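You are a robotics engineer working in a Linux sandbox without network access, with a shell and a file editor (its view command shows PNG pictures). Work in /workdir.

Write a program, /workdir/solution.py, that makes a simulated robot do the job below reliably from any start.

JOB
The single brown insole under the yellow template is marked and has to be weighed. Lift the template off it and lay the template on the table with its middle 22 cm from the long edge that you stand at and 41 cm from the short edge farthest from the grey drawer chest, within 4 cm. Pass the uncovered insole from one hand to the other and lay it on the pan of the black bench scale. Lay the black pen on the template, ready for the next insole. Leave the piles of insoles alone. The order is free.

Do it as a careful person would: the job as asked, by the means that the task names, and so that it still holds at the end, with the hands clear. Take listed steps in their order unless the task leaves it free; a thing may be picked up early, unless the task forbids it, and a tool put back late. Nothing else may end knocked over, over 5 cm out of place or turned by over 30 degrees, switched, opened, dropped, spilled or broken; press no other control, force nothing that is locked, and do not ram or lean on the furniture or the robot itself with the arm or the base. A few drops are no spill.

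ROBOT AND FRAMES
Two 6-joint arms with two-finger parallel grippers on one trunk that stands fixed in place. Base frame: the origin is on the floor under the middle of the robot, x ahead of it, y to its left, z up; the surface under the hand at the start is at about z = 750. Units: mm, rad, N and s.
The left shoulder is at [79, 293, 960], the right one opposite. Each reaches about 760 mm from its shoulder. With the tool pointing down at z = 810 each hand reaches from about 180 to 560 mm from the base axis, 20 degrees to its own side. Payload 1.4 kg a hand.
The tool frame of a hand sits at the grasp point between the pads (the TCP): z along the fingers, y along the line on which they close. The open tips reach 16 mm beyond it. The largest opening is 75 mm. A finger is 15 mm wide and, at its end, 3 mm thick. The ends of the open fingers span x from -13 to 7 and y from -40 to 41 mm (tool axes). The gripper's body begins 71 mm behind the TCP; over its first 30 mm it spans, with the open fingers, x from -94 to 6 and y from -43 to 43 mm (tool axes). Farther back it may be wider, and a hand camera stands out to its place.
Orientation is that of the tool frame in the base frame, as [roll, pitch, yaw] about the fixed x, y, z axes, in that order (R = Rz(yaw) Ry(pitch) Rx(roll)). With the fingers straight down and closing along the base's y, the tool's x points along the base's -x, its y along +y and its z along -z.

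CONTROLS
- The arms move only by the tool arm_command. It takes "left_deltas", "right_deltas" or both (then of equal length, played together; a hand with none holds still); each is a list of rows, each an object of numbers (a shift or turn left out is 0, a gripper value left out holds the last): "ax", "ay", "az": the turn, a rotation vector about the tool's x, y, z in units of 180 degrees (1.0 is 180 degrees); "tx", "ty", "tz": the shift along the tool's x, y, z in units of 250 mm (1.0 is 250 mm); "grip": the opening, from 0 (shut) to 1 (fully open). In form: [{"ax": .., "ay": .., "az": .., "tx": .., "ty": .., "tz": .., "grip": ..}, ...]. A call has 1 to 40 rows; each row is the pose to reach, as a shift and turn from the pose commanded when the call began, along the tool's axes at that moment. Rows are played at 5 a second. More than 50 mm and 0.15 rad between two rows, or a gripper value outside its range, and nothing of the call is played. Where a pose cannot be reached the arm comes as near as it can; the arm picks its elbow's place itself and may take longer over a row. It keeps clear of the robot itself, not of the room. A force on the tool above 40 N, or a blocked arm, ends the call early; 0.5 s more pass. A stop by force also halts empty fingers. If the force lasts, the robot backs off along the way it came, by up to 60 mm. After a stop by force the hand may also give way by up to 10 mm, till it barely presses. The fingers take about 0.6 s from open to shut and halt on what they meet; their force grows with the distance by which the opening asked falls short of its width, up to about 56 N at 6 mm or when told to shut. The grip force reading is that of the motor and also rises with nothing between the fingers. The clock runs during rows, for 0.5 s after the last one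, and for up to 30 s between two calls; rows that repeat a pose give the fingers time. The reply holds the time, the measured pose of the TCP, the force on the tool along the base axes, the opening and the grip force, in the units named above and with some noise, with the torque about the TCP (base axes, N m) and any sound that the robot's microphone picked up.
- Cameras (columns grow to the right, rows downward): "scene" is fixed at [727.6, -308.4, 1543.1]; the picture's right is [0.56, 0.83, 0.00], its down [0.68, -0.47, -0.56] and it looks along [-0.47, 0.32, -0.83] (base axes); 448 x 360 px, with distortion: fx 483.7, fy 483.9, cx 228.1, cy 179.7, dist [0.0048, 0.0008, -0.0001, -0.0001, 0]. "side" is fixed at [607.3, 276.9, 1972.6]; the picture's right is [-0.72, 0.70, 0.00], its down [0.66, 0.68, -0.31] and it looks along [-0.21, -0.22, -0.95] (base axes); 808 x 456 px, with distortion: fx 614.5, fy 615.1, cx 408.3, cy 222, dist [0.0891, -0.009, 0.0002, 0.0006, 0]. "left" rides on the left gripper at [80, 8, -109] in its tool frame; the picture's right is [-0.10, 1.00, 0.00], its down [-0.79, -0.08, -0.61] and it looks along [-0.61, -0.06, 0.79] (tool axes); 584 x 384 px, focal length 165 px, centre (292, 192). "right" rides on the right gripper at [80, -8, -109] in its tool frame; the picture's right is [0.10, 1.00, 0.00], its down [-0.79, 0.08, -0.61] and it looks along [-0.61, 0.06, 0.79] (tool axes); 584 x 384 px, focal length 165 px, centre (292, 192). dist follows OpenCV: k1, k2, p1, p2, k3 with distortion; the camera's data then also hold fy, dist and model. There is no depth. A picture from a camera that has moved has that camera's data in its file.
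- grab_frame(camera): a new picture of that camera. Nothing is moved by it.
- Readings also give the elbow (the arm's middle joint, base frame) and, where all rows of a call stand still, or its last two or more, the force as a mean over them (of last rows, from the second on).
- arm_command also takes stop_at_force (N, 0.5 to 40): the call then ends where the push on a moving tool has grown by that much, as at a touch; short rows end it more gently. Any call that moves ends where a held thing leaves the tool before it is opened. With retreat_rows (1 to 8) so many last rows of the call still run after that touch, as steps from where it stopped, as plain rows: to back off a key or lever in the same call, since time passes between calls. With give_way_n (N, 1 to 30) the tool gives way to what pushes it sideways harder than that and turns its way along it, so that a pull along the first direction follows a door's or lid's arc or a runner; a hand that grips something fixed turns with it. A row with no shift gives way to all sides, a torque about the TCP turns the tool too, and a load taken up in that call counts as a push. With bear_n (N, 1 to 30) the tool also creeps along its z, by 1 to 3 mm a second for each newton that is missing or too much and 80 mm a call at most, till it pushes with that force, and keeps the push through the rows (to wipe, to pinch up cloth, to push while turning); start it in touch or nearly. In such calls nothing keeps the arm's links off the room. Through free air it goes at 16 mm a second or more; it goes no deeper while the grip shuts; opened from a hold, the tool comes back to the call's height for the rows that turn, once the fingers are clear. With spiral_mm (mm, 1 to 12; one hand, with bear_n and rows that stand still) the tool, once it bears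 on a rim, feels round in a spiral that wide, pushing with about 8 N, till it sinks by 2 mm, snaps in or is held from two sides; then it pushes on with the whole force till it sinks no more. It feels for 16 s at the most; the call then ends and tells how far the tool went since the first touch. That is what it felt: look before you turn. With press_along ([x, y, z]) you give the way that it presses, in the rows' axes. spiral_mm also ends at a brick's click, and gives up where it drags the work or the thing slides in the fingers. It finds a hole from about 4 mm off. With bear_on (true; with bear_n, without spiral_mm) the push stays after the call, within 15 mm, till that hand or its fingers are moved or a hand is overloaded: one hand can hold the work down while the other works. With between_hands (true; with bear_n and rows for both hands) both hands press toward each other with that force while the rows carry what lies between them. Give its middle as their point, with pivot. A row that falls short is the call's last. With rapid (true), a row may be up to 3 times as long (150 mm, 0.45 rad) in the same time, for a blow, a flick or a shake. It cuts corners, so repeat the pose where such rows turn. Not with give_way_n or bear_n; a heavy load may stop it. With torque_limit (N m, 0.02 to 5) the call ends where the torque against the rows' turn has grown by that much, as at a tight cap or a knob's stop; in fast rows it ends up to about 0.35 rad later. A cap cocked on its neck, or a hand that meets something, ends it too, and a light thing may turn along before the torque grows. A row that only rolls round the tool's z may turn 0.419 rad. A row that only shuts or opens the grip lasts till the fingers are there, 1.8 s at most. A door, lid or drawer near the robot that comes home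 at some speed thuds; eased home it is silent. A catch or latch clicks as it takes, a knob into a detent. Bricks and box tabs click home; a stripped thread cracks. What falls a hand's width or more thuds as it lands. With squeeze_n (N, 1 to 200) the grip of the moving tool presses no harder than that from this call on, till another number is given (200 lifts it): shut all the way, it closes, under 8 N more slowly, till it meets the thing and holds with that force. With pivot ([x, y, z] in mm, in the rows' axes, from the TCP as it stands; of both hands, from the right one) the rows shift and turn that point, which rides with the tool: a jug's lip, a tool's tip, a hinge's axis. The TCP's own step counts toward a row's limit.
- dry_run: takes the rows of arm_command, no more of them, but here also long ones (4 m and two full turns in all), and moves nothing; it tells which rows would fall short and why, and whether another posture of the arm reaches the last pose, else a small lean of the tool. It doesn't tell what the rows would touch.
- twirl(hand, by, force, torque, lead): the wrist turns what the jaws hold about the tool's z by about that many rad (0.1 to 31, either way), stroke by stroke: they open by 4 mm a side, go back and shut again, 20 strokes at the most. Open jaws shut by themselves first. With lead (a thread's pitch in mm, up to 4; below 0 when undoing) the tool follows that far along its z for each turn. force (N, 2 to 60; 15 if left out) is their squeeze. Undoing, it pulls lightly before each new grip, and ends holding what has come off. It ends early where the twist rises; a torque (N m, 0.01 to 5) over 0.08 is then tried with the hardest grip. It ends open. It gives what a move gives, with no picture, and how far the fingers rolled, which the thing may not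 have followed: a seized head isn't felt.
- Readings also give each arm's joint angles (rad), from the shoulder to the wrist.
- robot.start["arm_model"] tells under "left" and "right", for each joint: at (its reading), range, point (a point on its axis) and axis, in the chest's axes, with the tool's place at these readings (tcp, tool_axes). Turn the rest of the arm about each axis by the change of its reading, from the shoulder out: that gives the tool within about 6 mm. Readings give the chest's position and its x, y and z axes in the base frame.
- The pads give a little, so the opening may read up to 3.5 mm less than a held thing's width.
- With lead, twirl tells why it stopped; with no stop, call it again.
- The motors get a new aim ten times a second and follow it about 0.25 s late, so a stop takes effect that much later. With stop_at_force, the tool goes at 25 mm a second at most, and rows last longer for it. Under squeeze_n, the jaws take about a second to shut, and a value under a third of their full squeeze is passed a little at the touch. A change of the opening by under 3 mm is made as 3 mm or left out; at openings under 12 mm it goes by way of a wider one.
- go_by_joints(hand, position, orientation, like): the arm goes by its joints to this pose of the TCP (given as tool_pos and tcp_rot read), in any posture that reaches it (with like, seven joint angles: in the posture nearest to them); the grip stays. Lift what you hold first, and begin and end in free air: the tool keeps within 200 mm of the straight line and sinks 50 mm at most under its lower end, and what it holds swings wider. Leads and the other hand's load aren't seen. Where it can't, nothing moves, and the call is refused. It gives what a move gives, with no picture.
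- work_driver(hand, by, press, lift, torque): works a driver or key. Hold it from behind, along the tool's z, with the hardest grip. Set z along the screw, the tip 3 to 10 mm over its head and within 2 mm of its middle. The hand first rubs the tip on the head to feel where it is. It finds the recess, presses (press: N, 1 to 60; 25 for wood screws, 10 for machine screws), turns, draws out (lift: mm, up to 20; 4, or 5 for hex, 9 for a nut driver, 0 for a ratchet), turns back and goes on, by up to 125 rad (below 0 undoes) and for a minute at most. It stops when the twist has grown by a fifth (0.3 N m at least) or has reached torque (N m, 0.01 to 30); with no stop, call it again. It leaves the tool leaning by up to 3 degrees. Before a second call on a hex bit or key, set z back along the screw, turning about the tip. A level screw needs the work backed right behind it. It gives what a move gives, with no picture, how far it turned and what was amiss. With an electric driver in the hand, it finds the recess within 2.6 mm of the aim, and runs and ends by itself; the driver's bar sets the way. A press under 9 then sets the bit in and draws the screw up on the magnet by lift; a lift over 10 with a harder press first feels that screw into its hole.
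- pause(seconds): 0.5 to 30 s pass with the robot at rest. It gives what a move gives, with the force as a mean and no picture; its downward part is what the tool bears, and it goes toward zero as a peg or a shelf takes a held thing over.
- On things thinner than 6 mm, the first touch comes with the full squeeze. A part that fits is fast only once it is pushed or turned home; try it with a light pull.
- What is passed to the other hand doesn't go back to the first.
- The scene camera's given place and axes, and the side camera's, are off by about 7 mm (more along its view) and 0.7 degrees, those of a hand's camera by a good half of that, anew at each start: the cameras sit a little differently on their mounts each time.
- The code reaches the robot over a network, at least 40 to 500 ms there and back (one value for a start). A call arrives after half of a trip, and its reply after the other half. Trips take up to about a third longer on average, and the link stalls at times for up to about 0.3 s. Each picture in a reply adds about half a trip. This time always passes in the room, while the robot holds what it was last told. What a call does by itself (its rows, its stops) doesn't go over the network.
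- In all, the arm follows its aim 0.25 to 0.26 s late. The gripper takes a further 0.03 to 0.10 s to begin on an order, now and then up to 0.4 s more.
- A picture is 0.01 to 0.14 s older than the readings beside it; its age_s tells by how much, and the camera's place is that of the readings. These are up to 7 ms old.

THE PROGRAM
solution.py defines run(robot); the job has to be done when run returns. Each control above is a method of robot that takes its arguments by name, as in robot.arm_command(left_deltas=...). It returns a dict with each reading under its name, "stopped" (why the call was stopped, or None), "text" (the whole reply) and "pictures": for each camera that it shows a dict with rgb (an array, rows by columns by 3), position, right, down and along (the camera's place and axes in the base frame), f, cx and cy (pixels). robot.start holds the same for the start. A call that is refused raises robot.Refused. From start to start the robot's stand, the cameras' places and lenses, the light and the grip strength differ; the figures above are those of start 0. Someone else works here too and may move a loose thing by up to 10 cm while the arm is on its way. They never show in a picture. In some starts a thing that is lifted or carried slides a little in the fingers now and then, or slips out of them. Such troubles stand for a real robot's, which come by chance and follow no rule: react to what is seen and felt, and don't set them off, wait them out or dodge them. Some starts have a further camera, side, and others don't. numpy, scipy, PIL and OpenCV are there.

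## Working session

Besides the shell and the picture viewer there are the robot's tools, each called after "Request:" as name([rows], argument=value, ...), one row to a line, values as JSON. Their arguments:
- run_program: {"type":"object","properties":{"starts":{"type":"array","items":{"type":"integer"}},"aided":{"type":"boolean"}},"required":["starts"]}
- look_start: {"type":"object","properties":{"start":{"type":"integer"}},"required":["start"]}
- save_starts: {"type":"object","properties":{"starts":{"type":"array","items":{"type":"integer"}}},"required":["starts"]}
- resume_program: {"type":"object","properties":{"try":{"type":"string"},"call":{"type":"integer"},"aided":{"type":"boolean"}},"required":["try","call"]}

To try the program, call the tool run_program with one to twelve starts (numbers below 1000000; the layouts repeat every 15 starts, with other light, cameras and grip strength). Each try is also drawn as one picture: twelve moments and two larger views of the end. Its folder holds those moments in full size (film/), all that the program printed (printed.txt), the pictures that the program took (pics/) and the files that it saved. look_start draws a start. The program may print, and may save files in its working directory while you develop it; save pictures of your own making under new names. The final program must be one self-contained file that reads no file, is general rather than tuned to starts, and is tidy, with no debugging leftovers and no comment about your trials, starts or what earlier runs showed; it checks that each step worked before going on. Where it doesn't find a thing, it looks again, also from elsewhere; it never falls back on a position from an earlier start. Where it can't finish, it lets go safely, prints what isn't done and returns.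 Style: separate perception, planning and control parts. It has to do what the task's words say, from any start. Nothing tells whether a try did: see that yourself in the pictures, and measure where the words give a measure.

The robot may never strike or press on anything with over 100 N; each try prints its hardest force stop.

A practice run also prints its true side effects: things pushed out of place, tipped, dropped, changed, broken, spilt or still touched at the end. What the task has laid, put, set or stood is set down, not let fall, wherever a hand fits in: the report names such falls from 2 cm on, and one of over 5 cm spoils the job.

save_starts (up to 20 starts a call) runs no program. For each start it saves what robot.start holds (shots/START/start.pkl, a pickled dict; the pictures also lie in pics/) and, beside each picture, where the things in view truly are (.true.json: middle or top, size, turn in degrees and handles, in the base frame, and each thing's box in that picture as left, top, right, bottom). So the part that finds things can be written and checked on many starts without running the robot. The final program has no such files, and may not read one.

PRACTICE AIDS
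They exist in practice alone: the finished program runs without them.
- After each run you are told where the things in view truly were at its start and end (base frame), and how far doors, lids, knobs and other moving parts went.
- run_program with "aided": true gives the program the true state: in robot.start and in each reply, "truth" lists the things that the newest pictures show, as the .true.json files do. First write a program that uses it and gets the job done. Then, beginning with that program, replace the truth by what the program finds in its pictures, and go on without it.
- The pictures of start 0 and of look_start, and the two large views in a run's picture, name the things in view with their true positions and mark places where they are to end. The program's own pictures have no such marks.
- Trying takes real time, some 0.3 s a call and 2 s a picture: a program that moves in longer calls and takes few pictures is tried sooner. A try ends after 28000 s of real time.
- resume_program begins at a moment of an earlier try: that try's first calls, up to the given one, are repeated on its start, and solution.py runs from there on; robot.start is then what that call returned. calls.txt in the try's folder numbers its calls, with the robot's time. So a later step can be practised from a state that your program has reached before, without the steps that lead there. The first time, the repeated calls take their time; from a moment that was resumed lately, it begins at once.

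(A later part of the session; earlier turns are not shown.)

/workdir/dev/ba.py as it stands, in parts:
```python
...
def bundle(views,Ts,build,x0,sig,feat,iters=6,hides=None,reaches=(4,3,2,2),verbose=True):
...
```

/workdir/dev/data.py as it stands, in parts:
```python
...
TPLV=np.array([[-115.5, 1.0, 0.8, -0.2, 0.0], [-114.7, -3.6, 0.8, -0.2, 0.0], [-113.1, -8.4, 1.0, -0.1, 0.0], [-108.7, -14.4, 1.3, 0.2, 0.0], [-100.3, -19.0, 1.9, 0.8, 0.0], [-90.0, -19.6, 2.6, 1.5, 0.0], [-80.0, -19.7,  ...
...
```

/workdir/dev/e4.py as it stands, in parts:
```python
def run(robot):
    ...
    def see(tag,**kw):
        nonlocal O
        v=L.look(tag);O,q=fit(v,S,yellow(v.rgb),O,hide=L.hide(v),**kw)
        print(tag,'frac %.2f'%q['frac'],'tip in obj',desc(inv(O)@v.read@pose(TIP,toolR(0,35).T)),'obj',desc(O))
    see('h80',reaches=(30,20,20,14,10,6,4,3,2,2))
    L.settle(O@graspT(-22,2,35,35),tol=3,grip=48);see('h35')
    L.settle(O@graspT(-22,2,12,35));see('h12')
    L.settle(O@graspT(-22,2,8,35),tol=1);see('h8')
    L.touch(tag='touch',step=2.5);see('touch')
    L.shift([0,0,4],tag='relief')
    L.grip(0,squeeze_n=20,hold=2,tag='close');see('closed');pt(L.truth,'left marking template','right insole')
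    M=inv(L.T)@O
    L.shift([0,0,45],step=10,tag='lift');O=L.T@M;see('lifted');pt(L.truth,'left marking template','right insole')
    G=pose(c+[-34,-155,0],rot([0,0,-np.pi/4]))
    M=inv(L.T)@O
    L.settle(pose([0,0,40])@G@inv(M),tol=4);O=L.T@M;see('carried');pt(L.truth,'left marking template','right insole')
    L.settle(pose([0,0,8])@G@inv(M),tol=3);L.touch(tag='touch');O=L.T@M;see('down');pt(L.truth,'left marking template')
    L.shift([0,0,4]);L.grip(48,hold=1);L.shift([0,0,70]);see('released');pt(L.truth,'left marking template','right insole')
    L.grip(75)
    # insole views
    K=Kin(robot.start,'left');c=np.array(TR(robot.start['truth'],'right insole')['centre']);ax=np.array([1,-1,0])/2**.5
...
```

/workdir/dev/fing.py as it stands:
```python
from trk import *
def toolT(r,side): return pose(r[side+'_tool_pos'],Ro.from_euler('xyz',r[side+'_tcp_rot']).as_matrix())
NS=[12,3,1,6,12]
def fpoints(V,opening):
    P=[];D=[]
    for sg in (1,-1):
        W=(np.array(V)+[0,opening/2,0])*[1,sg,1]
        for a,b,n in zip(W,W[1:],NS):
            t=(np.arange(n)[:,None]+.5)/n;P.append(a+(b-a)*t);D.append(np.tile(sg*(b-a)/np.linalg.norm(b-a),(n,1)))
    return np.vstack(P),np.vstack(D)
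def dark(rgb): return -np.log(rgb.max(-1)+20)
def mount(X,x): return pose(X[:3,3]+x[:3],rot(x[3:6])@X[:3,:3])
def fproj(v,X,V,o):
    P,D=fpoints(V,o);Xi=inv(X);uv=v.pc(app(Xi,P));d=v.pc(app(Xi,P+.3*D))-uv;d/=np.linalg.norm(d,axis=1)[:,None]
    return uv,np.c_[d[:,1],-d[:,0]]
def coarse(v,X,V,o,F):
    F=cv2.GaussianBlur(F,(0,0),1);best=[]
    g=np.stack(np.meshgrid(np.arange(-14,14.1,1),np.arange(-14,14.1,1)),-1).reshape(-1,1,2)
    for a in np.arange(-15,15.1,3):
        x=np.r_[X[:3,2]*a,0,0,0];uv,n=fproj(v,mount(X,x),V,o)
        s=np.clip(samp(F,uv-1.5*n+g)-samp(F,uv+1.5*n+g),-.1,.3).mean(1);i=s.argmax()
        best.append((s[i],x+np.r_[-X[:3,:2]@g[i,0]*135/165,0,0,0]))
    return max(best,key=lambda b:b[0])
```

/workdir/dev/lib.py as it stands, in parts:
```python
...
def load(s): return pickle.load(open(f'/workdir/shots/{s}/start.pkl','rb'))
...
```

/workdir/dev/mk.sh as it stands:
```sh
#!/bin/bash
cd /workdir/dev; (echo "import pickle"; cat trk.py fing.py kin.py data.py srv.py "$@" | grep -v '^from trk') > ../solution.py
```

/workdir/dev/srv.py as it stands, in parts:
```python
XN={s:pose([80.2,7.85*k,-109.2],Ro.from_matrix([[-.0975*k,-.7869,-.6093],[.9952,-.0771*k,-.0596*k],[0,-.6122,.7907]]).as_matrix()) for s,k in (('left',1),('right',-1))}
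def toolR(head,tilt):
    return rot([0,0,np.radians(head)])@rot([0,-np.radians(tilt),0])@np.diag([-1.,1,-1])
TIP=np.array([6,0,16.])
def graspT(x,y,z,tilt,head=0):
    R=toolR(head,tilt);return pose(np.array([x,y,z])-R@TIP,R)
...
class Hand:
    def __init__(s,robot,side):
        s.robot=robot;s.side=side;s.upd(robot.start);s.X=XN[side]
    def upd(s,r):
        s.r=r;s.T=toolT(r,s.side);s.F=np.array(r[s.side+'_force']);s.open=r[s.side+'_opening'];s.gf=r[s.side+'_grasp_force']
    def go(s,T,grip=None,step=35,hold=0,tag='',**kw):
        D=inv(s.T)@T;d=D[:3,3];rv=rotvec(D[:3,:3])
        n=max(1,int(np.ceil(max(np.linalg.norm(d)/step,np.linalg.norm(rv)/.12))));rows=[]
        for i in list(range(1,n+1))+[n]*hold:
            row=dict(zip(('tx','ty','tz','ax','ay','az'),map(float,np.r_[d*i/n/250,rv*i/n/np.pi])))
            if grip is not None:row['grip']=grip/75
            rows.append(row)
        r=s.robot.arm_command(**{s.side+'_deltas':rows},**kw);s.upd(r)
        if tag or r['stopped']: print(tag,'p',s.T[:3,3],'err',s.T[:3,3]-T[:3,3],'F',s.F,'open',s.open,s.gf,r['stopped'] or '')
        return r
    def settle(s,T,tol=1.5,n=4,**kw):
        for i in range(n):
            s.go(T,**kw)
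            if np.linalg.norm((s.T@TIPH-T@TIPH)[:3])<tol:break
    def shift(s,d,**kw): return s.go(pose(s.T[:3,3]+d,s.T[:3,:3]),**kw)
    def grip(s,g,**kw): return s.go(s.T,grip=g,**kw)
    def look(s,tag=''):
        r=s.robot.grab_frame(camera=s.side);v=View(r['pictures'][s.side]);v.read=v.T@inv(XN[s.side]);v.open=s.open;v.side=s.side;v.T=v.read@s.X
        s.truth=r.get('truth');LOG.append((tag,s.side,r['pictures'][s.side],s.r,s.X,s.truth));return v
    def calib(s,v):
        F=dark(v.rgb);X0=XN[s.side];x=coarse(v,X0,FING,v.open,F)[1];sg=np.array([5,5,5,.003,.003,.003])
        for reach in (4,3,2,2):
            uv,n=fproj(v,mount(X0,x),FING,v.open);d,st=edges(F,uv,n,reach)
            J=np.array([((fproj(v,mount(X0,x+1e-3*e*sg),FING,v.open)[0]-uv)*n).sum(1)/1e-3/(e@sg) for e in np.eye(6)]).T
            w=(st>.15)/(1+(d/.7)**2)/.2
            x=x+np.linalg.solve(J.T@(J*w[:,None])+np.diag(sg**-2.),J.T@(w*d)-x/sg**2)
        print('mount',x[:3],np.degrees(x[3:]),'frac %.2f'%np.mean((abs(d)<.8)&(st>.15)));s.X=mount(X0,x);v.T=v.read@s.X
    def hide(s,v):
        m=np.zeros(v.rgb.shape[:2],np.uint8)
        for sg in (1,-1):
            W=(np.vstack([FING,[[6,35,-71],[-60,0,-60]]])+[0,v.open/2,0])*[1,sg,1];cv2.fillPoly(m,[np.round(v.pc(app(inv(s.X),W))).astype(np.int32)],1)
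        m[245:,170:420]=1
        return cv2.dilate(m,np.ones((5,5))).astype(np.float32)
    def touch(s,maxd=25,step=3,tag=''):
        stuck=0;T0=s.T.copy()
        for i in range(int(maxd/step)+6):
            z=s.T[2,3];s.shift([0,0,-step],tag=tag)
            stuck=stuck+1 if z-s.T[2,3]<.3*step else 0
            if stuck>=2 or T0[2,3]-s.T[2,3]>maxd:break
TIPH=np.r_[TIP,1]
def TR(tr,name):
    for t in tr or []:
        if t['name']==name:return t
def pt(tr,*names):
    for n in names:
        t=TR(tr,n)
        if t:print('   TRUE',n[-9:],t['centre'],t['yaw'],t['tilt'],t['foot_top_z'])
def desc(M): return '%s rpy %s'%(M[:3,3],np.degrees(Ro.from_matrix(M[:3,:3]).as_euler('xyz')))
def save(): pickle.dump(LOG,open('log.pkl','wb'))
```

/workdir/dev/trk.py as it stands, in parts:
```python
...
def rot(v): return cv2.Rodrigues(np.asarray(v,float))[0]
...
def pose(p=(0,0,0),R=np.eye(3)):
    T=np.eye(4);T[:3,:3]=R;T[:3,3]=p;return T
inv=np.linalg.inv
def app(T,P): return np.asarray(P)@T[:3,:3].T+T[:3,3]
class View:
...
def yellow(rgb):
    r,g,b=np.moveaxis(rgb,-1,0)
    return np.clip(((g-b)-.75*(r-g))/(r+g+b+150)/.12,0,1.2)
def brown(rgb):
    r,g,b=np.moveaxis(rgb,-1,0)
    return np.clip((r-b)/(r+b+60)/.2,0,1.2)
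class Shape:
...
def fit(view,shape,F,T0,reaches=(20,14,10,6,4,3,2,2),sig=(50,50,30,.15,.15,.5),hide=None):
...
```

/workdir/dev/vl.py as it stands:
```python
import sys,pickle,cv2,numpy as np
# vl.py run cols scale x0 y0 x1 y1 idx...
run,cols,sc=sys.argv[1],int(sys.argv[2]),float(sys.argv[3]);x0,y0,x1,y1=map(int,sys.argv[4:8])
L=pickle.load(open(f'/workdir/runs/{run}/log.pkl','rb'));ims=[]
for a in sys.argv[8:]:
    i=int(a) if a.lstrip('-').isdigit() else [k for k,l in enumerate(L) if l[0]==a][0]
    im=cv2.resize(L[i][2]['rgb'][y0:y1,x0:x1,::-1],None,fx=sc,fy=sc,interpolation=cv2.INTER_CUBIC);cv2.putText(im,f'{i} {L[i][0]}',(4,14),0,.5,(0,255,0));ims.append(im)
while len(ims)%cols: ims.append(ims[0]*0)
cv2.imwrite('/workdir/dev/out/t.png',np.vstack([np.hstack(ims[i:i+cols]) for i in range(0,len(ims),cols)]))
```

Request:
run_program(starts=[0], aided=true)

```text
start 0: the program ran to its end; ended at 142 s after 198 calls; force stops 0; side effects: none; picture: runs/007_start0/film.png
truly, at the start (base frame, mm): left marking template middle [501.0, 98.0, 759.0], turned -45.0 degrees; table marking spot top [481.0, -85.0, 750.0], turned -135.0 degrees; right insole middle [510.0, 99.0, 756.0], turned -45.0 degrees; bench scale pan top [380.0, -225.0, 768.0], turned -135.0 degrees; pen middle [305.0, -11.0, 755.0], turned -108.0 degrees; bench scale tare button middle [268.0, -190.0, 769.0], slid to -0.0 (shut 0.0, open 2.0); left insole middle [611.0, 197.0, 791.0], turned -45.0 degrees; left insole middle [608.0, 202.0, 785.0], turned -45.0 degrees; bench scale middle [368.0, -212.0, 759.0], turned -135.0 degrees; left insole middle [619.0, 214.0, 780.0], turned -47.0 degrees; left insole middle [624.0, 230.0, 774.0], turned -49.0 degrees;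 left insole middle [629.0, 243.0, 767.0], turned -51.0 degrees; left insole middle [633.0, 253.0, 761.0], turned -51.0 degrees; left insole middle [636.0, 262.0, 755.0], turned -52.0 degrees; paper slip middle [541.0, -272.0, 751.0], its own corners [[532.0, -228.0, 750.0], [497.0, -264.0, 750.0], [549.0, -316.0, 750.0], [585.0, -281.0, 750.0]], 100% lying open; marked left insole middle [273.0, -479.0, 805.0], turned 136.0 degrees
truly, at the end (base frame, mm): left marking template middle [504.0, 95.0, 759.0], turned -45.0 degrees; table marking spot top [481.0, -85.0, 750.0], turned -135.0 degrees; right insole middle [511.0, 97.0, 756.0], turned -44.0 degrees; bench scale pan top [380.0, -225.0, 768.0], turned -135.0 degrees; pen middle [305.0, -11.0, 755.0], turned -108.0 degrees; left insole middle [611.0, 197.0, 791.0], turned -45.0 degrees; left insole middle [608.0, 202.0, 785.0], turned -45.0 degrees; left insole middle [619.0, 214.0, 780.0], turned -47.0 degrees; left insole middle [624.0, 230.0, 774.0], turned -49.0 degrees; left insole middle [629.0, 243.0, 767.0], turned -51.0 degrees; left insole middle [633.0, 253.0, 761.0], turned -51.0 degrees; left insole middle [636.0, 262.0, 755.0], turned -52.0 degrees; marked left insole middle [275.0, -495.0, 824.0], turned 131.0 degrees; marked left insole middle [273.0, -489.0, 818.0], turned 132.0 degrees; marked left insole middle [273.0, -479.0, 805.0], turned 136.0 degrees; marked left insole middle [279.0, -492.0, 812.0], turned 132.0 degrees
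truly, parts that move: bench scale tare button slides from 0 (shut) to 2 (open) mm: -0 at the start, -0 to -0 on the way, -0 at the end
mount [-1.3 -0.5  1.3] [-0.2  0.1  0.1] frac 0.75
x-22 o0 t35 frac 0.98 tip in obj [-20.5   3.4   5.5] rpy [ 0.1 -0.7  0.1] readz 768.8
x40 o0 t35 frac 0.91 tip in obj [41.9 -0.1  1.1] rpy [ 0.2 -1.  -0.4] readz 764.2
x-22 o41 t35 frac 0.99 tip in obj [-20.2   3.9   0.7] rpy [-0.  -0.7  0.2] readz 762.1
x-22 o72 t35 frac 0.99 tip in obj [-16.    3.5  -7.1] rpy [ 0.3 -0.8 -0. ] readz 755.7
x-8 o44 t35 frac 0.96 tip in obj [-6.3  2.5  0.4] rpy [ 0.3 -0.3  0.2] readz 763.5
x3 o50 t35 frac 0.94 tip in obj [ 2.5  0.2 -0.2] rpy [-0.  -0.  -0.1] readz 762.3
x-90 o46 t35 frac 1.00 tip in obj [-89.6   2.6  -1.3] rpy [-2.2  0.7  0.2] readz 759.4
x-22 o0 t20 frac 0.99 tip in obj [-23.3   2.7   4.7] rpy [-0.2  0.   0. ] readz 765.1
x-22 o41 t20 frac 0.99 tip in obj [-21.5   2.5   5.5] rpy [ 0.1 -0.3  0.1] readz 767.2
x-22 o0 t5 frac 0.97 tip in obj [-19.5   3.6   4.2] rpy [ 0.3 -0.8  0.3] readz 763.4
x-22 o41 t5 frac 0.96 tip in obj [-19.8   2.8   0.7] rpy [-0.1 -0.6  0.1] readz 760.1
```

```bash
cd /workdir/dev; cat > e6.py <<'E'
def run(robot):
  try:
    t=TR(robot.start['truth'],'left marking template');c=np.array(t['centre']);S=Shape(TPLV)
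    O=pose(c+[0,0,1.3],rot([0,0,np.radians(t['yaw'])])@rot([.05,0,0]))
    L=Hand(robot,'left');R=Hand(robot,'right');R.go(pose([300,-350,1000],R.T[:3,:3]))
    L.go(O@graspT(-60,2,130,35));L.go(O@graspT(-22,2,80,35))
    v=L.look('hover');L.calib(v)
    def see(tag,tilt=35,pr=True,**kw):
        nonlocal O
        v=L.look(tag);O,q=fit(v,S,yellow(v.rgb),O,hide=L.hide(v),**kw)
        if pr:print(tag,'%.2f'%q['frac'],desc(inv(O)@v.read@pose(TIP,toolR(0,tilt).T)),'z %.1f'%app(v.read,TIP)[2],L.open,L.gf)
    see('h80',pr=False,reaches=(30,20,20,14,10,6,4,3,2,2))
    for x,y,o,tilt,sq in [(-22,2,43,35,20),(-22,2,43,35,50),(-22,2,43,20,20),(-22,2,43,20,50)]:
        L.settle(O@graspT(x,y,35,tilt),tol=4,grip=o);see('a',tilt,False)
        L.settle(O@graspT(x,y,12,tilt));see('b',tilt,False)
        L.settle(O@graspT(x,y,8,tilt),tol=.8)
        L.touch(step=2.5);see(f'x{x} o{o} t{tilt} s{sq}',tilt)
        L.grip(0,squeeze_n=sq,hold=2);see('closed',tilt)
        for dz in (20,8,15):
            M=inv(L.T)@O;r=L.shift([0,0,dz],step=5)
            if r['stopped']:break
            O=L.T@M;see('up',tilt)
        if not r['stopped']:
            M=inv(L.T)@O;L.shift([0,0,-14]);L.touch(40);O=L.T@M
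        L.grip(o,hold=1)
        L.shift([0,0,55]);see('off',tilt,False,reaches=(30,20,20,14,10,6,4,3,2,2));pt(L.truth,'left marking template')
  finally: save()
E
./mk.sh e6.py
```

```text
(no output)
```

Request:
run_program(starts=[0], aided=true)

```text
start 0: the program ran to its end; ended at 126 s after 165 calls; force stops 0; side effects: none; picture: runs/008_start0/film.png
truly, at the start (base frame, mm): left marking template middle [501.0, 98.0, 759.0], turned -45.0 degrees; table marking spot top [481.0, -85.0, 750.0], turned -135.0 degrees; right insole middle [510.0, 99.0, 756.0], turned -45.0 degrees; bench scale pan top [380.0, -225.0, 768.0], turned -135.0 degrees; pen middle [305.0, -11.0, 755.0], turned -108.0 degrees; bench scale tare button middle [268.0, -190.0, 769.0], slid to -0.0 (shut 0.0, open 2.0); left insole middle [611.0, 197.0, 791.0], turned -45.0 degrees; left insole middle [608.0, 202.0, 785.0], turned -45.0 degrees; bench scale middle [368.0, -212.0, 759.0], turned -135.0 degrees; left insole middle [619.0, 214.0, 780.0], turned -47.0 degrees; left insole middle [624.0, 230.0, 774.0], turned -49.0 degrees; left insole middle [629.0, 243.0, 767.0], turned -51.0 degrees; left insole middle [633.0, 253.0, 761.0], turned -51.0 degrees; left insole middle [636.0, 262.0, 755.0], turned -52.0 degrees; paper slip middle [541.0, -272.0, 751.0], its own corners [[532.0, -228.0, 750.0], [497.0, -264.0, 750.0], [549.0, -316.0, 750.0], [585.0, -281.0, 750.0]], 100% lying open; marked left insole middle [273.0, -479.0, 805.0], turned 136.0 degrees
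truly, at the end (base frame, mm): left marking template middle [511.0, 92.0, 760.0], turned -47.0 degrees; table marking spot top [481.0, -85.0, 750.0], turned -135.0 degrees; right insole middle [515.0, 99.0, 756.0], turned -46.0 degrees; bench scale pan top [380.0, -225.0, 768.0], turned -135.0 degrees; pen middle [305.0, -11.0, 755.0], turned -108.0 degrees; left insole middle [611.0, 197.0, 791.0], turned -45.0 degrees; left insole middle [608.0, 202.0, 785.0], turned -45.0 degrees; left insole middle [619.0, 214.0, 780.0], turned -47.0 degrees; left insole middle [624.0, 230.0, 774.0], turned -49.0 degrees; left insole middle [629.0, 243.0, 767.0], turned -51.0 degrees; left insole middle [633.0, 253.0, 761.0], turned -51.0 degrees; left insole middle [636.0, 262.0, 755.0], turned -52.0 degrees; marked left insole middle [275.0, -495.0, 824.0], turned 131.0 degrees; marked left insole middle [273.0, -489.0, 818.0], turned 132.0 degrees; marked left insole middle [273.0, -479.0, 805.0], turned 136.0 degrees; marked left insole middle [279.0, -492.0, 812.0], turned 132.0 degrees
truly, parts that move: bench scale tare button slides from 0 (shut) to 2 (open) mm: -0 at the start, -0 to -0 on the way, -0 at the end
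mount [-1.3 -0.5  1.3] [-0.1  0.1  0.1] frac 0.75
x-22 o43 t35 s20 0.98 [-20.9   3.7   1.3] rpy [ 0.5 -0.9  0.3] z 763.4 43.1 0.3
closed 0.98 [-20.8   1.9   1. ] rpy [ 0.3 -1.2  2.3] z 762.8 34.4 16.5
up 1.00 [-20.8   1.8   1.1] rpy [ 0.3 -0.2  2.2] z 766.0 34.4 17.0
up 1.00 [-20.8   1.8   1.1] rpy [ 0.2 -0.   2.2] z 769.0 34.4 16.5
up 0.98 [-20.9   1.7   1.2] rpy [ 0.  -0.1  2.2] z 784.3 34.4 15.8
   TRUE  template [502.0, 100.0, 759.0] -47.0 3 [749.0, 770.0]
x-22 o43 t35 s50 0.98 [-20.    4.6   1.5] rpy [ 0.1 -0.4  0.2] z 763.9 43.4 0.7
closed 1.00 [-20.    1.9   1.7] rpy [ 0.2 -0.6  0.8] z 763.9 33.8 50.0
up 0.99 [-20.    1.8   1.8] rpy [ 0.3 -0.5  0.7] z 767.4 33.8 49.6
up 1.00 [-20.1   1.9   1.9] rpy [ 0.2 -0.5  0.8] z 772.0 33.8 49.6
up 0.95 [-20.1   1.9   1.8] rpy [ 0.1 -0.4  0.8] z 787.5 33.8 49.8
   TRUE  template [510.0, 97.0, 760.0] -48.0 3 [750.0, 769.0]
x-22 o43 t20 s20 0.99 [-20.2   2.3   0.6] rpy [-0.4 -0.7  0.1] z 761.6 43.7 0.1
closed 0.96 [-21.3   1.8   1. ] rpy [-0.1 -0.6  0.6] z 761.9 34.4 16.9
up 0.97 [-21.3   1.9   1.3] rpy [-0.2  0.4  0.5] z 763.7 34.4 16.3
up 0.96 [-21.4   1.6   1.4] rpy [-0.1 -0.4  0.4] z 767.9 34.4 16.4
up 0.94 [-21.4   1.7   1.8] rpy [ 0.1 -1.5  0.5] z 781.4 34.1 15.7
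   TRUE  template [515.0, 96.0, 760.0] -47.0 3 [750.0, 769.0]
x-22 o43 t20 s50 0.99 [-21.8   3.2   7.7] rpy [-0.2 -0.1  0.1] z 770.2 43.4 0.0
closed 0.98 [-21.5   3.5   7.8] rpy [ 0.  -0.3  0.2] z 770.2 0.0 0.0
up 1.00 [-25.2   2.1  14.6] rpy [-0.2  0.8  0.2] z 777.0 0.0 0.1
up 0.95 [-24.6   2.7  22.7] rpy [-0.3  0.7  0.1] z 785.3 0.0 0.1
up 0.97 [-24.4   3.4  37.3] rpy [-0.2  0.6  0.1] z 800.1 0.0 0.1
   TRUE  template [511.0, 92.0, 760.0] -47.0 3 [750.0, 769.0]
```

```bash
cd /workdir/dev; python3 - <<'E'
s=open('srv.py').read()
s=s.replace("s.upd(robot.start);s.X=XN[side]","s.upd(robot.start);s.X=XN[side];s.C=s.T.copy()")
s=s.replace("""    def go(s,T,grip=None,step=35,hold=0,tag='',**kw):
        D=inv(s.T)@T;""","""    def go(s,T,grip=None,step=35,hold=0,tag='',**kw):
        D=inv(s.C)@T;""")
s=s.replace("s.upd(r)\n        if tag","s.upd(r);s.C=s.T.copy() if r['stopped'] else T.copy()\n        if tag")
s=s.replace("""            s.go(T,**kw)
""","""            s.go(T if i==0 and abs(T[2,3]-s.T[2,3])>30 else pose(s.C[:3,3]+T[:3,3]-s.T[:3,3],T[:3,:3]@s.T[:3,:3].T@s.C[:3,:3]),**kw)
""")
s=s.replace("s.go(pose(s.T[:3,3]+d,s.T[:3,:3]),**kw)","s.go(pose(s.C[:3,3]+d,s.C[:3,:3]),**kw)").replace("s.go(s.T,grip=g","s.go(s.C,grip=g")
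a=s.index("    def touch");b=s.index("TIPH=")
s=s[:a]+'''    def touch(s,maxd=25,step=3,tag=''):
        z0=s.T[2,3];free=12
        while z0-s.T[2,3]<maxd:
            z=s.T[2,3];s.shift([0,0,-step],tag=tag);lag=s.T[2,3]-s.C[2,3]
            if z-s.T[2,3]>.6*step and lag<16: free=max(lag,5)
            if lag>free+4:return True
'''+s[b:]
open('srv.py','w').write(s)
s=open('e4.py').read()
s=s.replace("grip=48","grip=44").replace("tag='touch',","").replace("tag='touch'","").replace("    L.shift([0,0,4],tag='relief')\n","").replace("squeeze_n=20","squeeze_n=35").replace("L.shift([0,0,45],step=10","L.shift([0,0,55],step=10")
open('e4.py','w').write(s)
E
./mk.sh e4.py
```

```text
(no output)
```

Request:
run_program(starts=[0], aided=true)

```text
start 0: the program ran to its end; ended at 63 s after 76 calls; force stops 0; side effects: none; picture: runs/009_start0/film.png
truly, at the start (base frame, mm): left marking template middle [501.0, 98.0, 759.0], turned -45.0 degrees; table marking spot top [481.0, -85.0, 750.0], turned -135.0 degrees; right insole middle [510.0, 99.0, 756.0], turned -45.0 degrees; bench scale pan top [380.0, -225.0, 768.0], turned -135.0 degrees; pen middle [305.0, -11.0, 755.0], turned -108.0 degrees; bench scale tare button middle [268.0, -190.0, 769.0], slid to -0.0 (shut 0.0, open 2.0); left insole middle [611.0, 197.0, 791.0], turned -45.0 degrees; left insole middle [608.0, 202.0, 785.0], turned -45.0 degrees; bench scale middle [368.0, -212.0, 759.0], turned -135.0 degrees; left insole middle [619.0, 214.0, 780.0], turned -47.0 degrees; left insole middle [624.0, 230.0, 774.0], turned -49.0 degrees; left insole middle [629.0, 243.0, 767.0], turned -51.0 degrees; left insole middle [633.0, 253.0, 761.0], turned -51.0 degrees;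 left insole middle [636.0, 262.0, 755.0], turned -52.0 degrees; paper slip middle [541.0, -272.0, 751.0], its own corners [[532.0, -228.0, 750.0], [497.0, -264.0, 750.0], [549.0, -316.0, 750.0], [585.0, -281.0, 750.0]], 100% lying open; marked left insole middle [273.0, -479.0, 805.0], turned 136.0 degrees
truly, at the end (base frame, mm): left marking template middle [475.0, -55.0, 755.0], turned -44.0 degrees; table marking spot top [481.0, -85.0, 750.0], turned -135.0 degrees; right insole middle [509.0, 99.0, 756.0], turned -45.0 degrees; bench scale pan top [380.0, -225.0, 768.0], turned -135.0 degrees; pen middle [305.0, -11.0, 755.0], turned -108.0 degrees; left insole middle [611.0, 197.0, 791.0], turned -45.0 degrees; left insole middle [608.0, 202.0, 785.0], turned -45.0 degrees; left insole middle [619.0, 214.0, 780.0], turned -47.0 degrees; left insole middle [624.0, 230.0, 774.0], turned -49.0 degrees; left insole middle [629.0, 243.0, 767.0], turned -51.0 degrees; marked left insole middle [275.0, -495.0, 824.0], turned 131.0 degrees; marked left insole middle [273.0, -489.0, 818.0], turned 132.0 degrees; marked left insole middle [273.0, -479.0, 805.0], turned 136.0 degrees; left insole middle [633.0, 253.0, 761.0], turned -51.0 degrees; marked left insole middle [279.0, -492.0, 812.0], turned 132.0 degrees; marked left insole middle [285.0, -487.0, 799.0], turned 135.0 degrees
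truly, parts that move: bench scale tare button slides from 0 (shut) to 2 (open) mm: -0 at the start, -0 to -0 on the way, -0 at the end
mount [-1.3 -0.5  1.2] [-0.2  0.1  0.1] frac 0.74
h80 frac 0.98 tip in obj [-28.7   2.5  77.9] rpy [0.9 3.5 1.3] obj [503.1  91.6 765.3] rpy [  1.9  -3.  -46.4]
h35 frac 0.99 tip in obj [-20.5   1.2  35.8] rpy [-0.2 -0.   0.1] obj [503.5  94.7 764.3] rpy [  2.1  -3.1 -46.3]
h12 frac 0.98 tip in obj [-22.6   2.2  11.3] rpy [-0.3  0.3  0. ] obj [503.3  95.5 764.3] rpy [  2.1  -3.2 -46.2]
h8 frac 0.98 tip in obj [-21.8   2.7   7.7] rpy [ 0.  -0.4  0.2] obj [502.5  94.9 764.4] rpy [  2.2  -3.  -46.4]
touch frac 0.99 tip in obj [-21.8   2.3   1.5] rpy [-0.  -0.4  0.1] obj [502.6  94.8 763.3] rpy [  2.2  -3.1 -46.3]
close p [485.7 114.8 779.1] err [ 3.8 -2.6  9.6] F [-1.9 -0.4  2.9] open 33.8 33.3 
closed frac 0.98 tip in obj [-21.8   1.8   1. ] rpy [-0.2 -0.7  0.2] obj [503.5  95.  763.3] rpy [  2.3  -3.1 -46.5]
   TRUE  template [502.0, 98.0, 759.0] -46.0 3 [748.0, 769.0]
   TRUE ht insole [510.0, 99.0, 755.0] -45.0 0 [749.0, 762.0]
lift p [476.3 118.6 815.4] err [-5.6  1.2 -9.1] F [-0.9 -0.7 -3. ] open 33.8 32.8 
lifted frac 0.99 tip in obj [-22.1   1.8   1.1] rpy [-0.2  0.2  0.3] obj [493.7  98.5 798.7] rpy [  1.2  -1.7 -46.6]
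   TRUE  template [492.0, 102.0, 793.0] -46.0 2 [783.0, 803.0]
   TRUE ht insole [509.0, 99.0, 756.0] -45.0 0 [750.0, 761.0]
carried frac 0.95 tip in obj [-22.5   1.9   0.9] rpy [-0.3  0.8  0.1] obj [468.6 -56.4 800.2] rpy [  0.2  -0.6 -44.5]
   TRUE  template [470.0, -49.0, 793.0] -43.0 3 [781.0, 806.0]
   TRUE ht insole [509.0, 99.0, 756.0] -45.0 0 [750.0, 761.0]
down frac 0.97 tip in obj [-22.4   2.    1. ] rpy [0.2 2.7 0.4] obj [472.8 -61.9 762.4] rpy [ -0.2  -4.3 -45.1]
   TRUE  template [475.0, -54.0, 756.0] -44.0 2 [745.0, 767.0]
released frac 0.97 tip in obj [-32.9   1.4  52.1] rpy [1.5 5.2 0.5] obj [473.5 -64.7 761.8] rpy [ -1.7  -4.1 -45.1]
   TRUE  template [475.0, -55.0, 755.0] -44.0 1 [746.0, 765.0]
   TRUE ht insole [509.0, 99.0, 756.0] -45.0 0 [750.0, 761.0]
```

```bash
cd /workdir; python3 dev/vl.py 009_start0 2 1.7 60 0 540 230 11 14 15 19 20 22
```

```text
(no output)
```

View /workdir/dev/out/t.png

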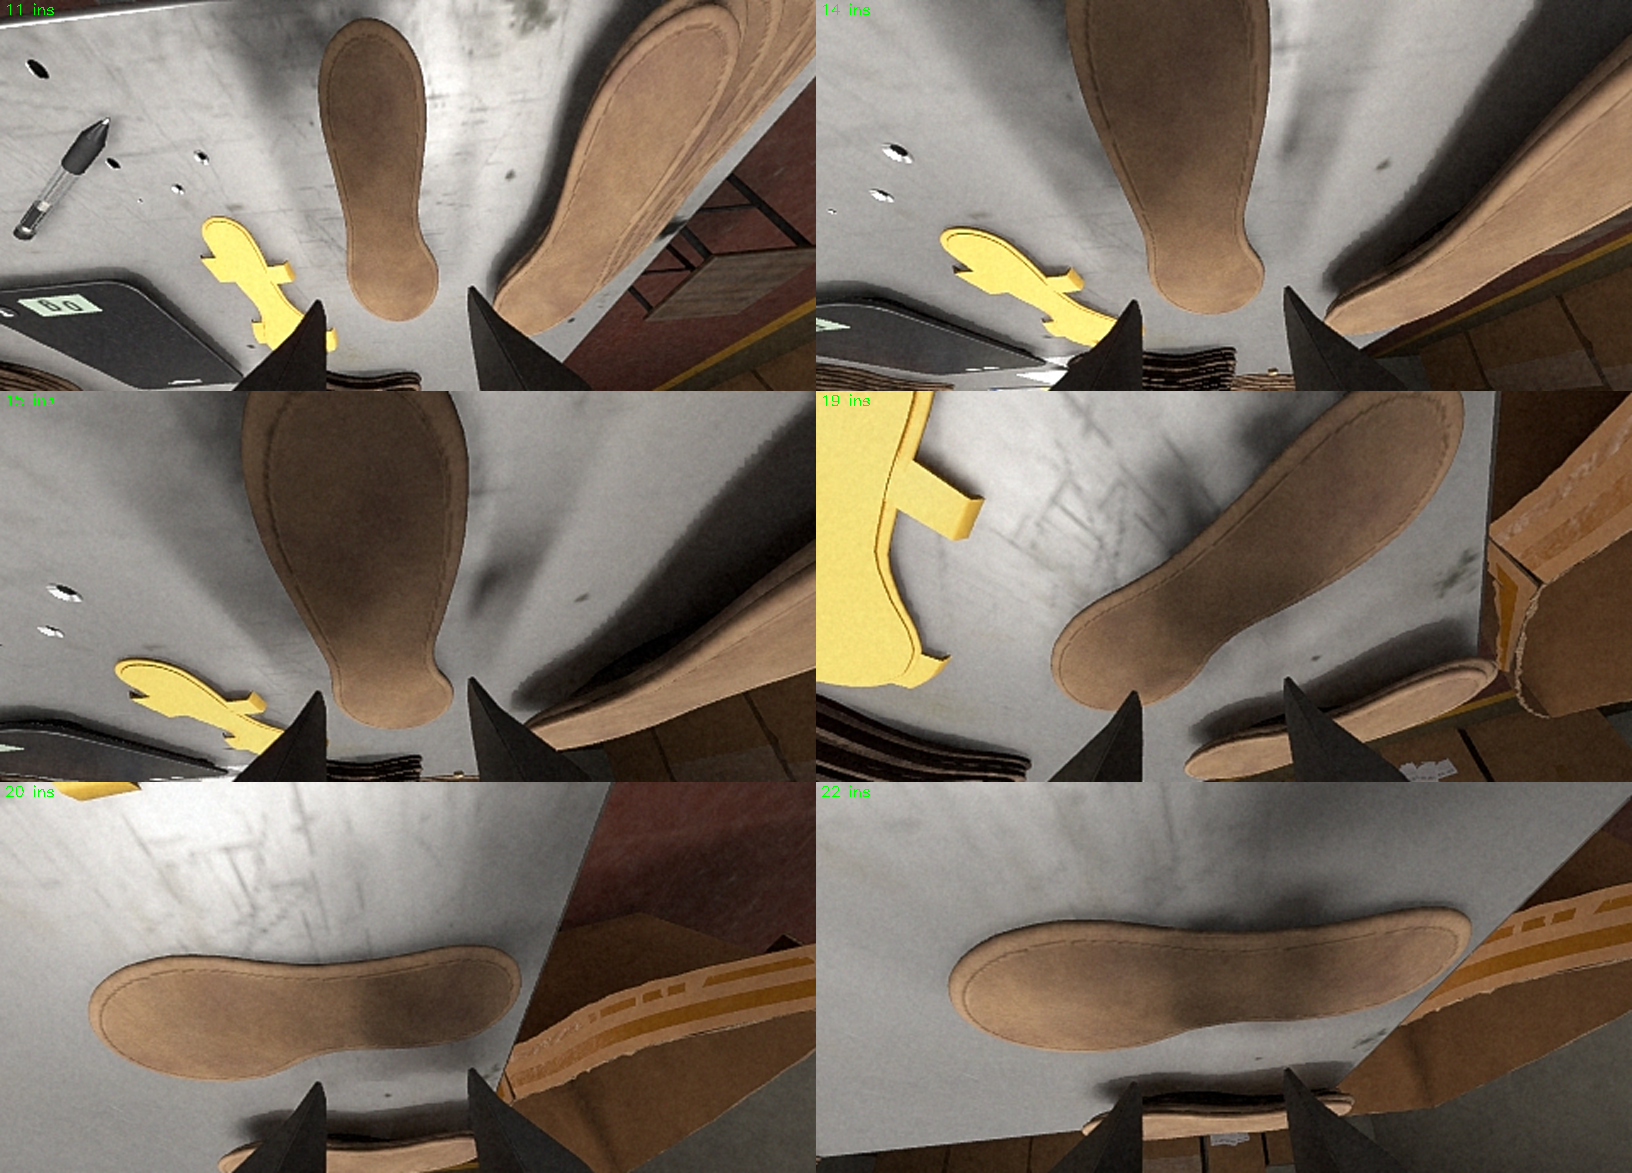

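```bash
cd /workdir/dev; cat > f3.py <<'E'
from ba import *
from fing import *
from data import *
exec(open('srv.py').read())
L=pickle.load(open('../runs/009_start0/log.pkl','rb'))
def mkview(l):
    v=View(l[2]);v.read=v.T@inv(XN[l[1]]);v.open=l[3][l[1]+'_opening'];v.T=v.read@l[4];v.X=l[4];return v
class H: pass
def hide(v):
    h=H();h.X=v.X;return Hand.hide(h,v)
P=np.array([(-121,5),(-120,-3),(-116.5,-11),(-108,-19),(-95,-24.5),(-80,-26.5),(-60,-27),(-40,-27),(-20,-27),(0,-29.5),(20,-33.5),(40,-38),(65,-40),(85,-37),(105,-28),(120,-14),(128,0),(131,11),(129.5,19),(125.5,27),(115,37),(100,45.5),(80,50.5),(65,51),(48,49),(30,43),(10,35),(-10,31),(-25,31.5),(-44,34),(-65,36),(-85,36.5),(-100,34),(-112,26),(-119,15)],float)-[5,6]
P[:,0]*=254/252;n=len(P)
t=np.roll(P,-1,0)-np.roll(P,1,0);t/=np.linalg.norm(t,axis=1)[:,None];N=np.c_[t[:,1],-t[:,0]]
KN=[-127,-100,-70,-45,-20,10,40,70,100,127]
def build(x):
    xy=P+N*x[:n,None];z=np.interp(P[:,0],KN,x[n:n+10]);return np.c_[xy,z,z-x[-1]]
x0=np.r_[np.zeros(n),[1,2,4,5,3,1,0,0,0,0],3];sig=np.r_[np.full(n,1.5),[3,3,3,3,3,3,.01,3,.01,3],2];sig[0]=sig[17]=.02
views=[mkview(l) for l in L if l[0]=='ins'];hs=[hide(v) for v in views];Ts=[]
T0=pose([509,99,755],rot([0,0,-np.pi/4]));S=Shape(build(x0))
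for v,h in zip(views,hs):
    T,q=fit(v,S,brown(v.rgb),T0,reaches=(20,14,10,6,4,3,2,2),hide=h,sig=(30,30,10,.06,.06,.2));Ts.append(T);print('%.2f'%q['frac'],desc(T))
x,Ts=bundle(views,Ts,build,x0,sig,lambda v:brown(v.rgb),8,hides=hs)
V=build(x);print(V.round(1).tolist(),x[n:]);np.save('out/ins.npy',V);print(V.min(0),V.max(0))
S=Shape(V)
for v,h,T in zip(views,hs,Ts):
    T,q=fit(v,S,brown(v.rgb),T,reaches=(3,2,2),hide=h);print('%.2f %.2f'%(q['frac'],q['rms']),desc(T),q['sd'][:3],np.degrees(q['sd'][3:]))
E
python3 f3.py | tail -28
```

```text
0 frac 0.99 rms 0.40 bias 0.10 step 1.69
1 frac 1.00 rms 0.22 bias 0.08 step 0.28
2 frac 1.00 rms 0.22 bias 0.10 step 0.12
3 frac 1.00 rms 0.22 bias 0.11 step 0.08
4 frac 1.00 rms 0.22 bias 0.11 step 0.08
5 frac 1.00 rms 0.22 bias 0.11 step 0.07
6 frac 1.00 rms 0.22 bias 0.11 step 0.06
7 frac 1.00 rms 0.22 bias 0.11 step 0.06
[[-127.0, -1.0, 0.9, -1.1], [-125.7, -8.9, 1.0, -1.1], [-122.1, -16.7, 1.2, -0.9], [-114.1, -25.3, 1.6, -0.4], [-100.9, -31.0, 2.3, 0.2], [-85.7, -33.5, 3.4, 1.4], [-65.5, -33.1, 4.7, 2.7], [-45.4, -32.9, 5.1, 3.1], [-25.2, -33.2, 3.9, 1.8], [-5.0, -35.3, 2.4, 0.4], [15.0, -39.9, 1.0, -1.0], [35.2, -44.6, 0.2, -1.8], [60.5, -45.7, -0.1, -2.1], [80.4, -42.3, -0.1, -2.1], [100.8, -34.0, 0.0, -2.0], [117.1, -21.0, 0.1, -1.9], [125.4, -6.6, 0.2, -1.9], [127.0, 5.0, 0.2, -1.8], [125.3, 12.9, 0.2, -1.8], [121.6, 21.1, 0.2, -1.9], [111.5, 31.8, 0.1, -2.0], [96.1, 40.5, -0.0, -2.1], [75.8, 45.6, -0.1, -2.1], [60.4, 45.7, -0.1, -2.1], [43.0, 44.3, -0.0, -2.1], [25.0, 37.5, 0.6, -1.4], [5.1, 28.7, 1.6, -0.4], [-15.1, 24.9, 3.2, 1.1], [-30.3, 25.1, 4.2, 2.2], [-49.5, 27.3, 5.1, 3.0], [-70.6, 29.9, 4.6, 2.5], [-90.7, 30.2, 3.0, 1.0], [-105.7, 27.5, 2.0, -0.0], [-117.9, 20.0, 1.4, -0.6], [-125.0, 9.0, 1.0, -1.0]] [ 0.9  2.3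  4.6  5.2  3.5  1.3 -0.  -0.1  0.   0.2  2. ]
[-127.   -45.7   -0.1   -2.1] [127.   45.7   5.1   3.1]
1.00 0.16 [511.3  91.  758.7] rpy [ -0.9  -2.3 -45.7] [0.2 0.2 0.5] [0.8 0.7 0.1]
1.00 0.19 [510.3  91.3 757.6] rpy [ -1.   -2.2 -45.8] [0.4 0.4 0.3] [0.6 0.6 0.1]
1.00 0.18 [511.9  93.8 760.6] rpy [ -0.4  -2.5 -46. ] [0.4 0.4 0.3] [0.5 0.5 0.1]
1.00 0.21 [511.1  95.4 759.6] rpy [ -0.6  -2.4 -45.9] [0.3 0.3 0.2] [0.4 0.4 0.1]
1.00 0.25 [510.6  96.2 759.5] rpy [ -0.8  -2.5 -46. ] [0.1 0.1 0.2] [0.3 0.3 0.1]
1.00 0.23 [509.8  96.  761.8] rpy [ -0.4  -2.6 -45.9] [0.3 0.3 0.2] [0.3 0.3 0.1]
1.00 0.20 [510.1  92.8 755.3] rpy [ -1.5  -2.  -45.7] [0.4 0.3 0.4] [0.6 0.6 0.1]
1.00 0.19 [510.7  94.9 758.3] rpy [ -1.2  -1.5 -45.2] [0.3 0.3 0.4] [0.4 0.4 0.1]
1.00 0.23 [509.2  92.4 757.4] rpy [ -0.4  -1.3 -45.4] [0.2 0.3 0.2] [0.2 0.3 0.1]
1.00 0.23 [508.7  94.  757.7] rpy [ -0.7  -1.2 -44.7] [0.2 0.3 0.2] [0.2 0.2 0.2]
1.00 0.28 [512.2  90.5 758.4] rpy [ -0.2  -2.1 -45.1] [0.3 0.2 0.2] [0.3 0.2 0.1]
1.00 0.30 [506.7  92.1 755.3] rpy [ -0.7  -1.  -44.9] [0.2 0.2 0.1] [0.2 0.1 0.2]
1.00 0.23 [507.5  94.1 755.8] rpy [ -0.5  -1.1 -44.7] [0.2 0.3 0.1] [0.1 0.1 0.2]
1.00 0.19 [512.   92.3 756.7] rpy [ -1.3  -2.  -45.6] [0.5 0.5 0.5] [0.8 0.8 0.1]
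1.00 0.22 [511.6  93.  756.9] rpy [ -1.6  -2.3 -45.6] [0.2 0.2 0.3] [0.3 0.3 0.1]
1.00 0.21 [511.   91.9 756. ] rpy [ -2.   -2.4 -45.2] [0.3 0.2 0.2] [0.2 0.2 0.1]
1.00 0.25 [511.9  92.7 759. ] rpy [ -1.9  -2.7 -45.1] [0.3 0.2 0.3] [0.2 0.2 0.2]
1.00 0.17 [511.3  90.  757.2] rpy [ -0.8  -2.  -45.9] [0.5 0.5 0.6] [0.9 0.9 0.1]
```

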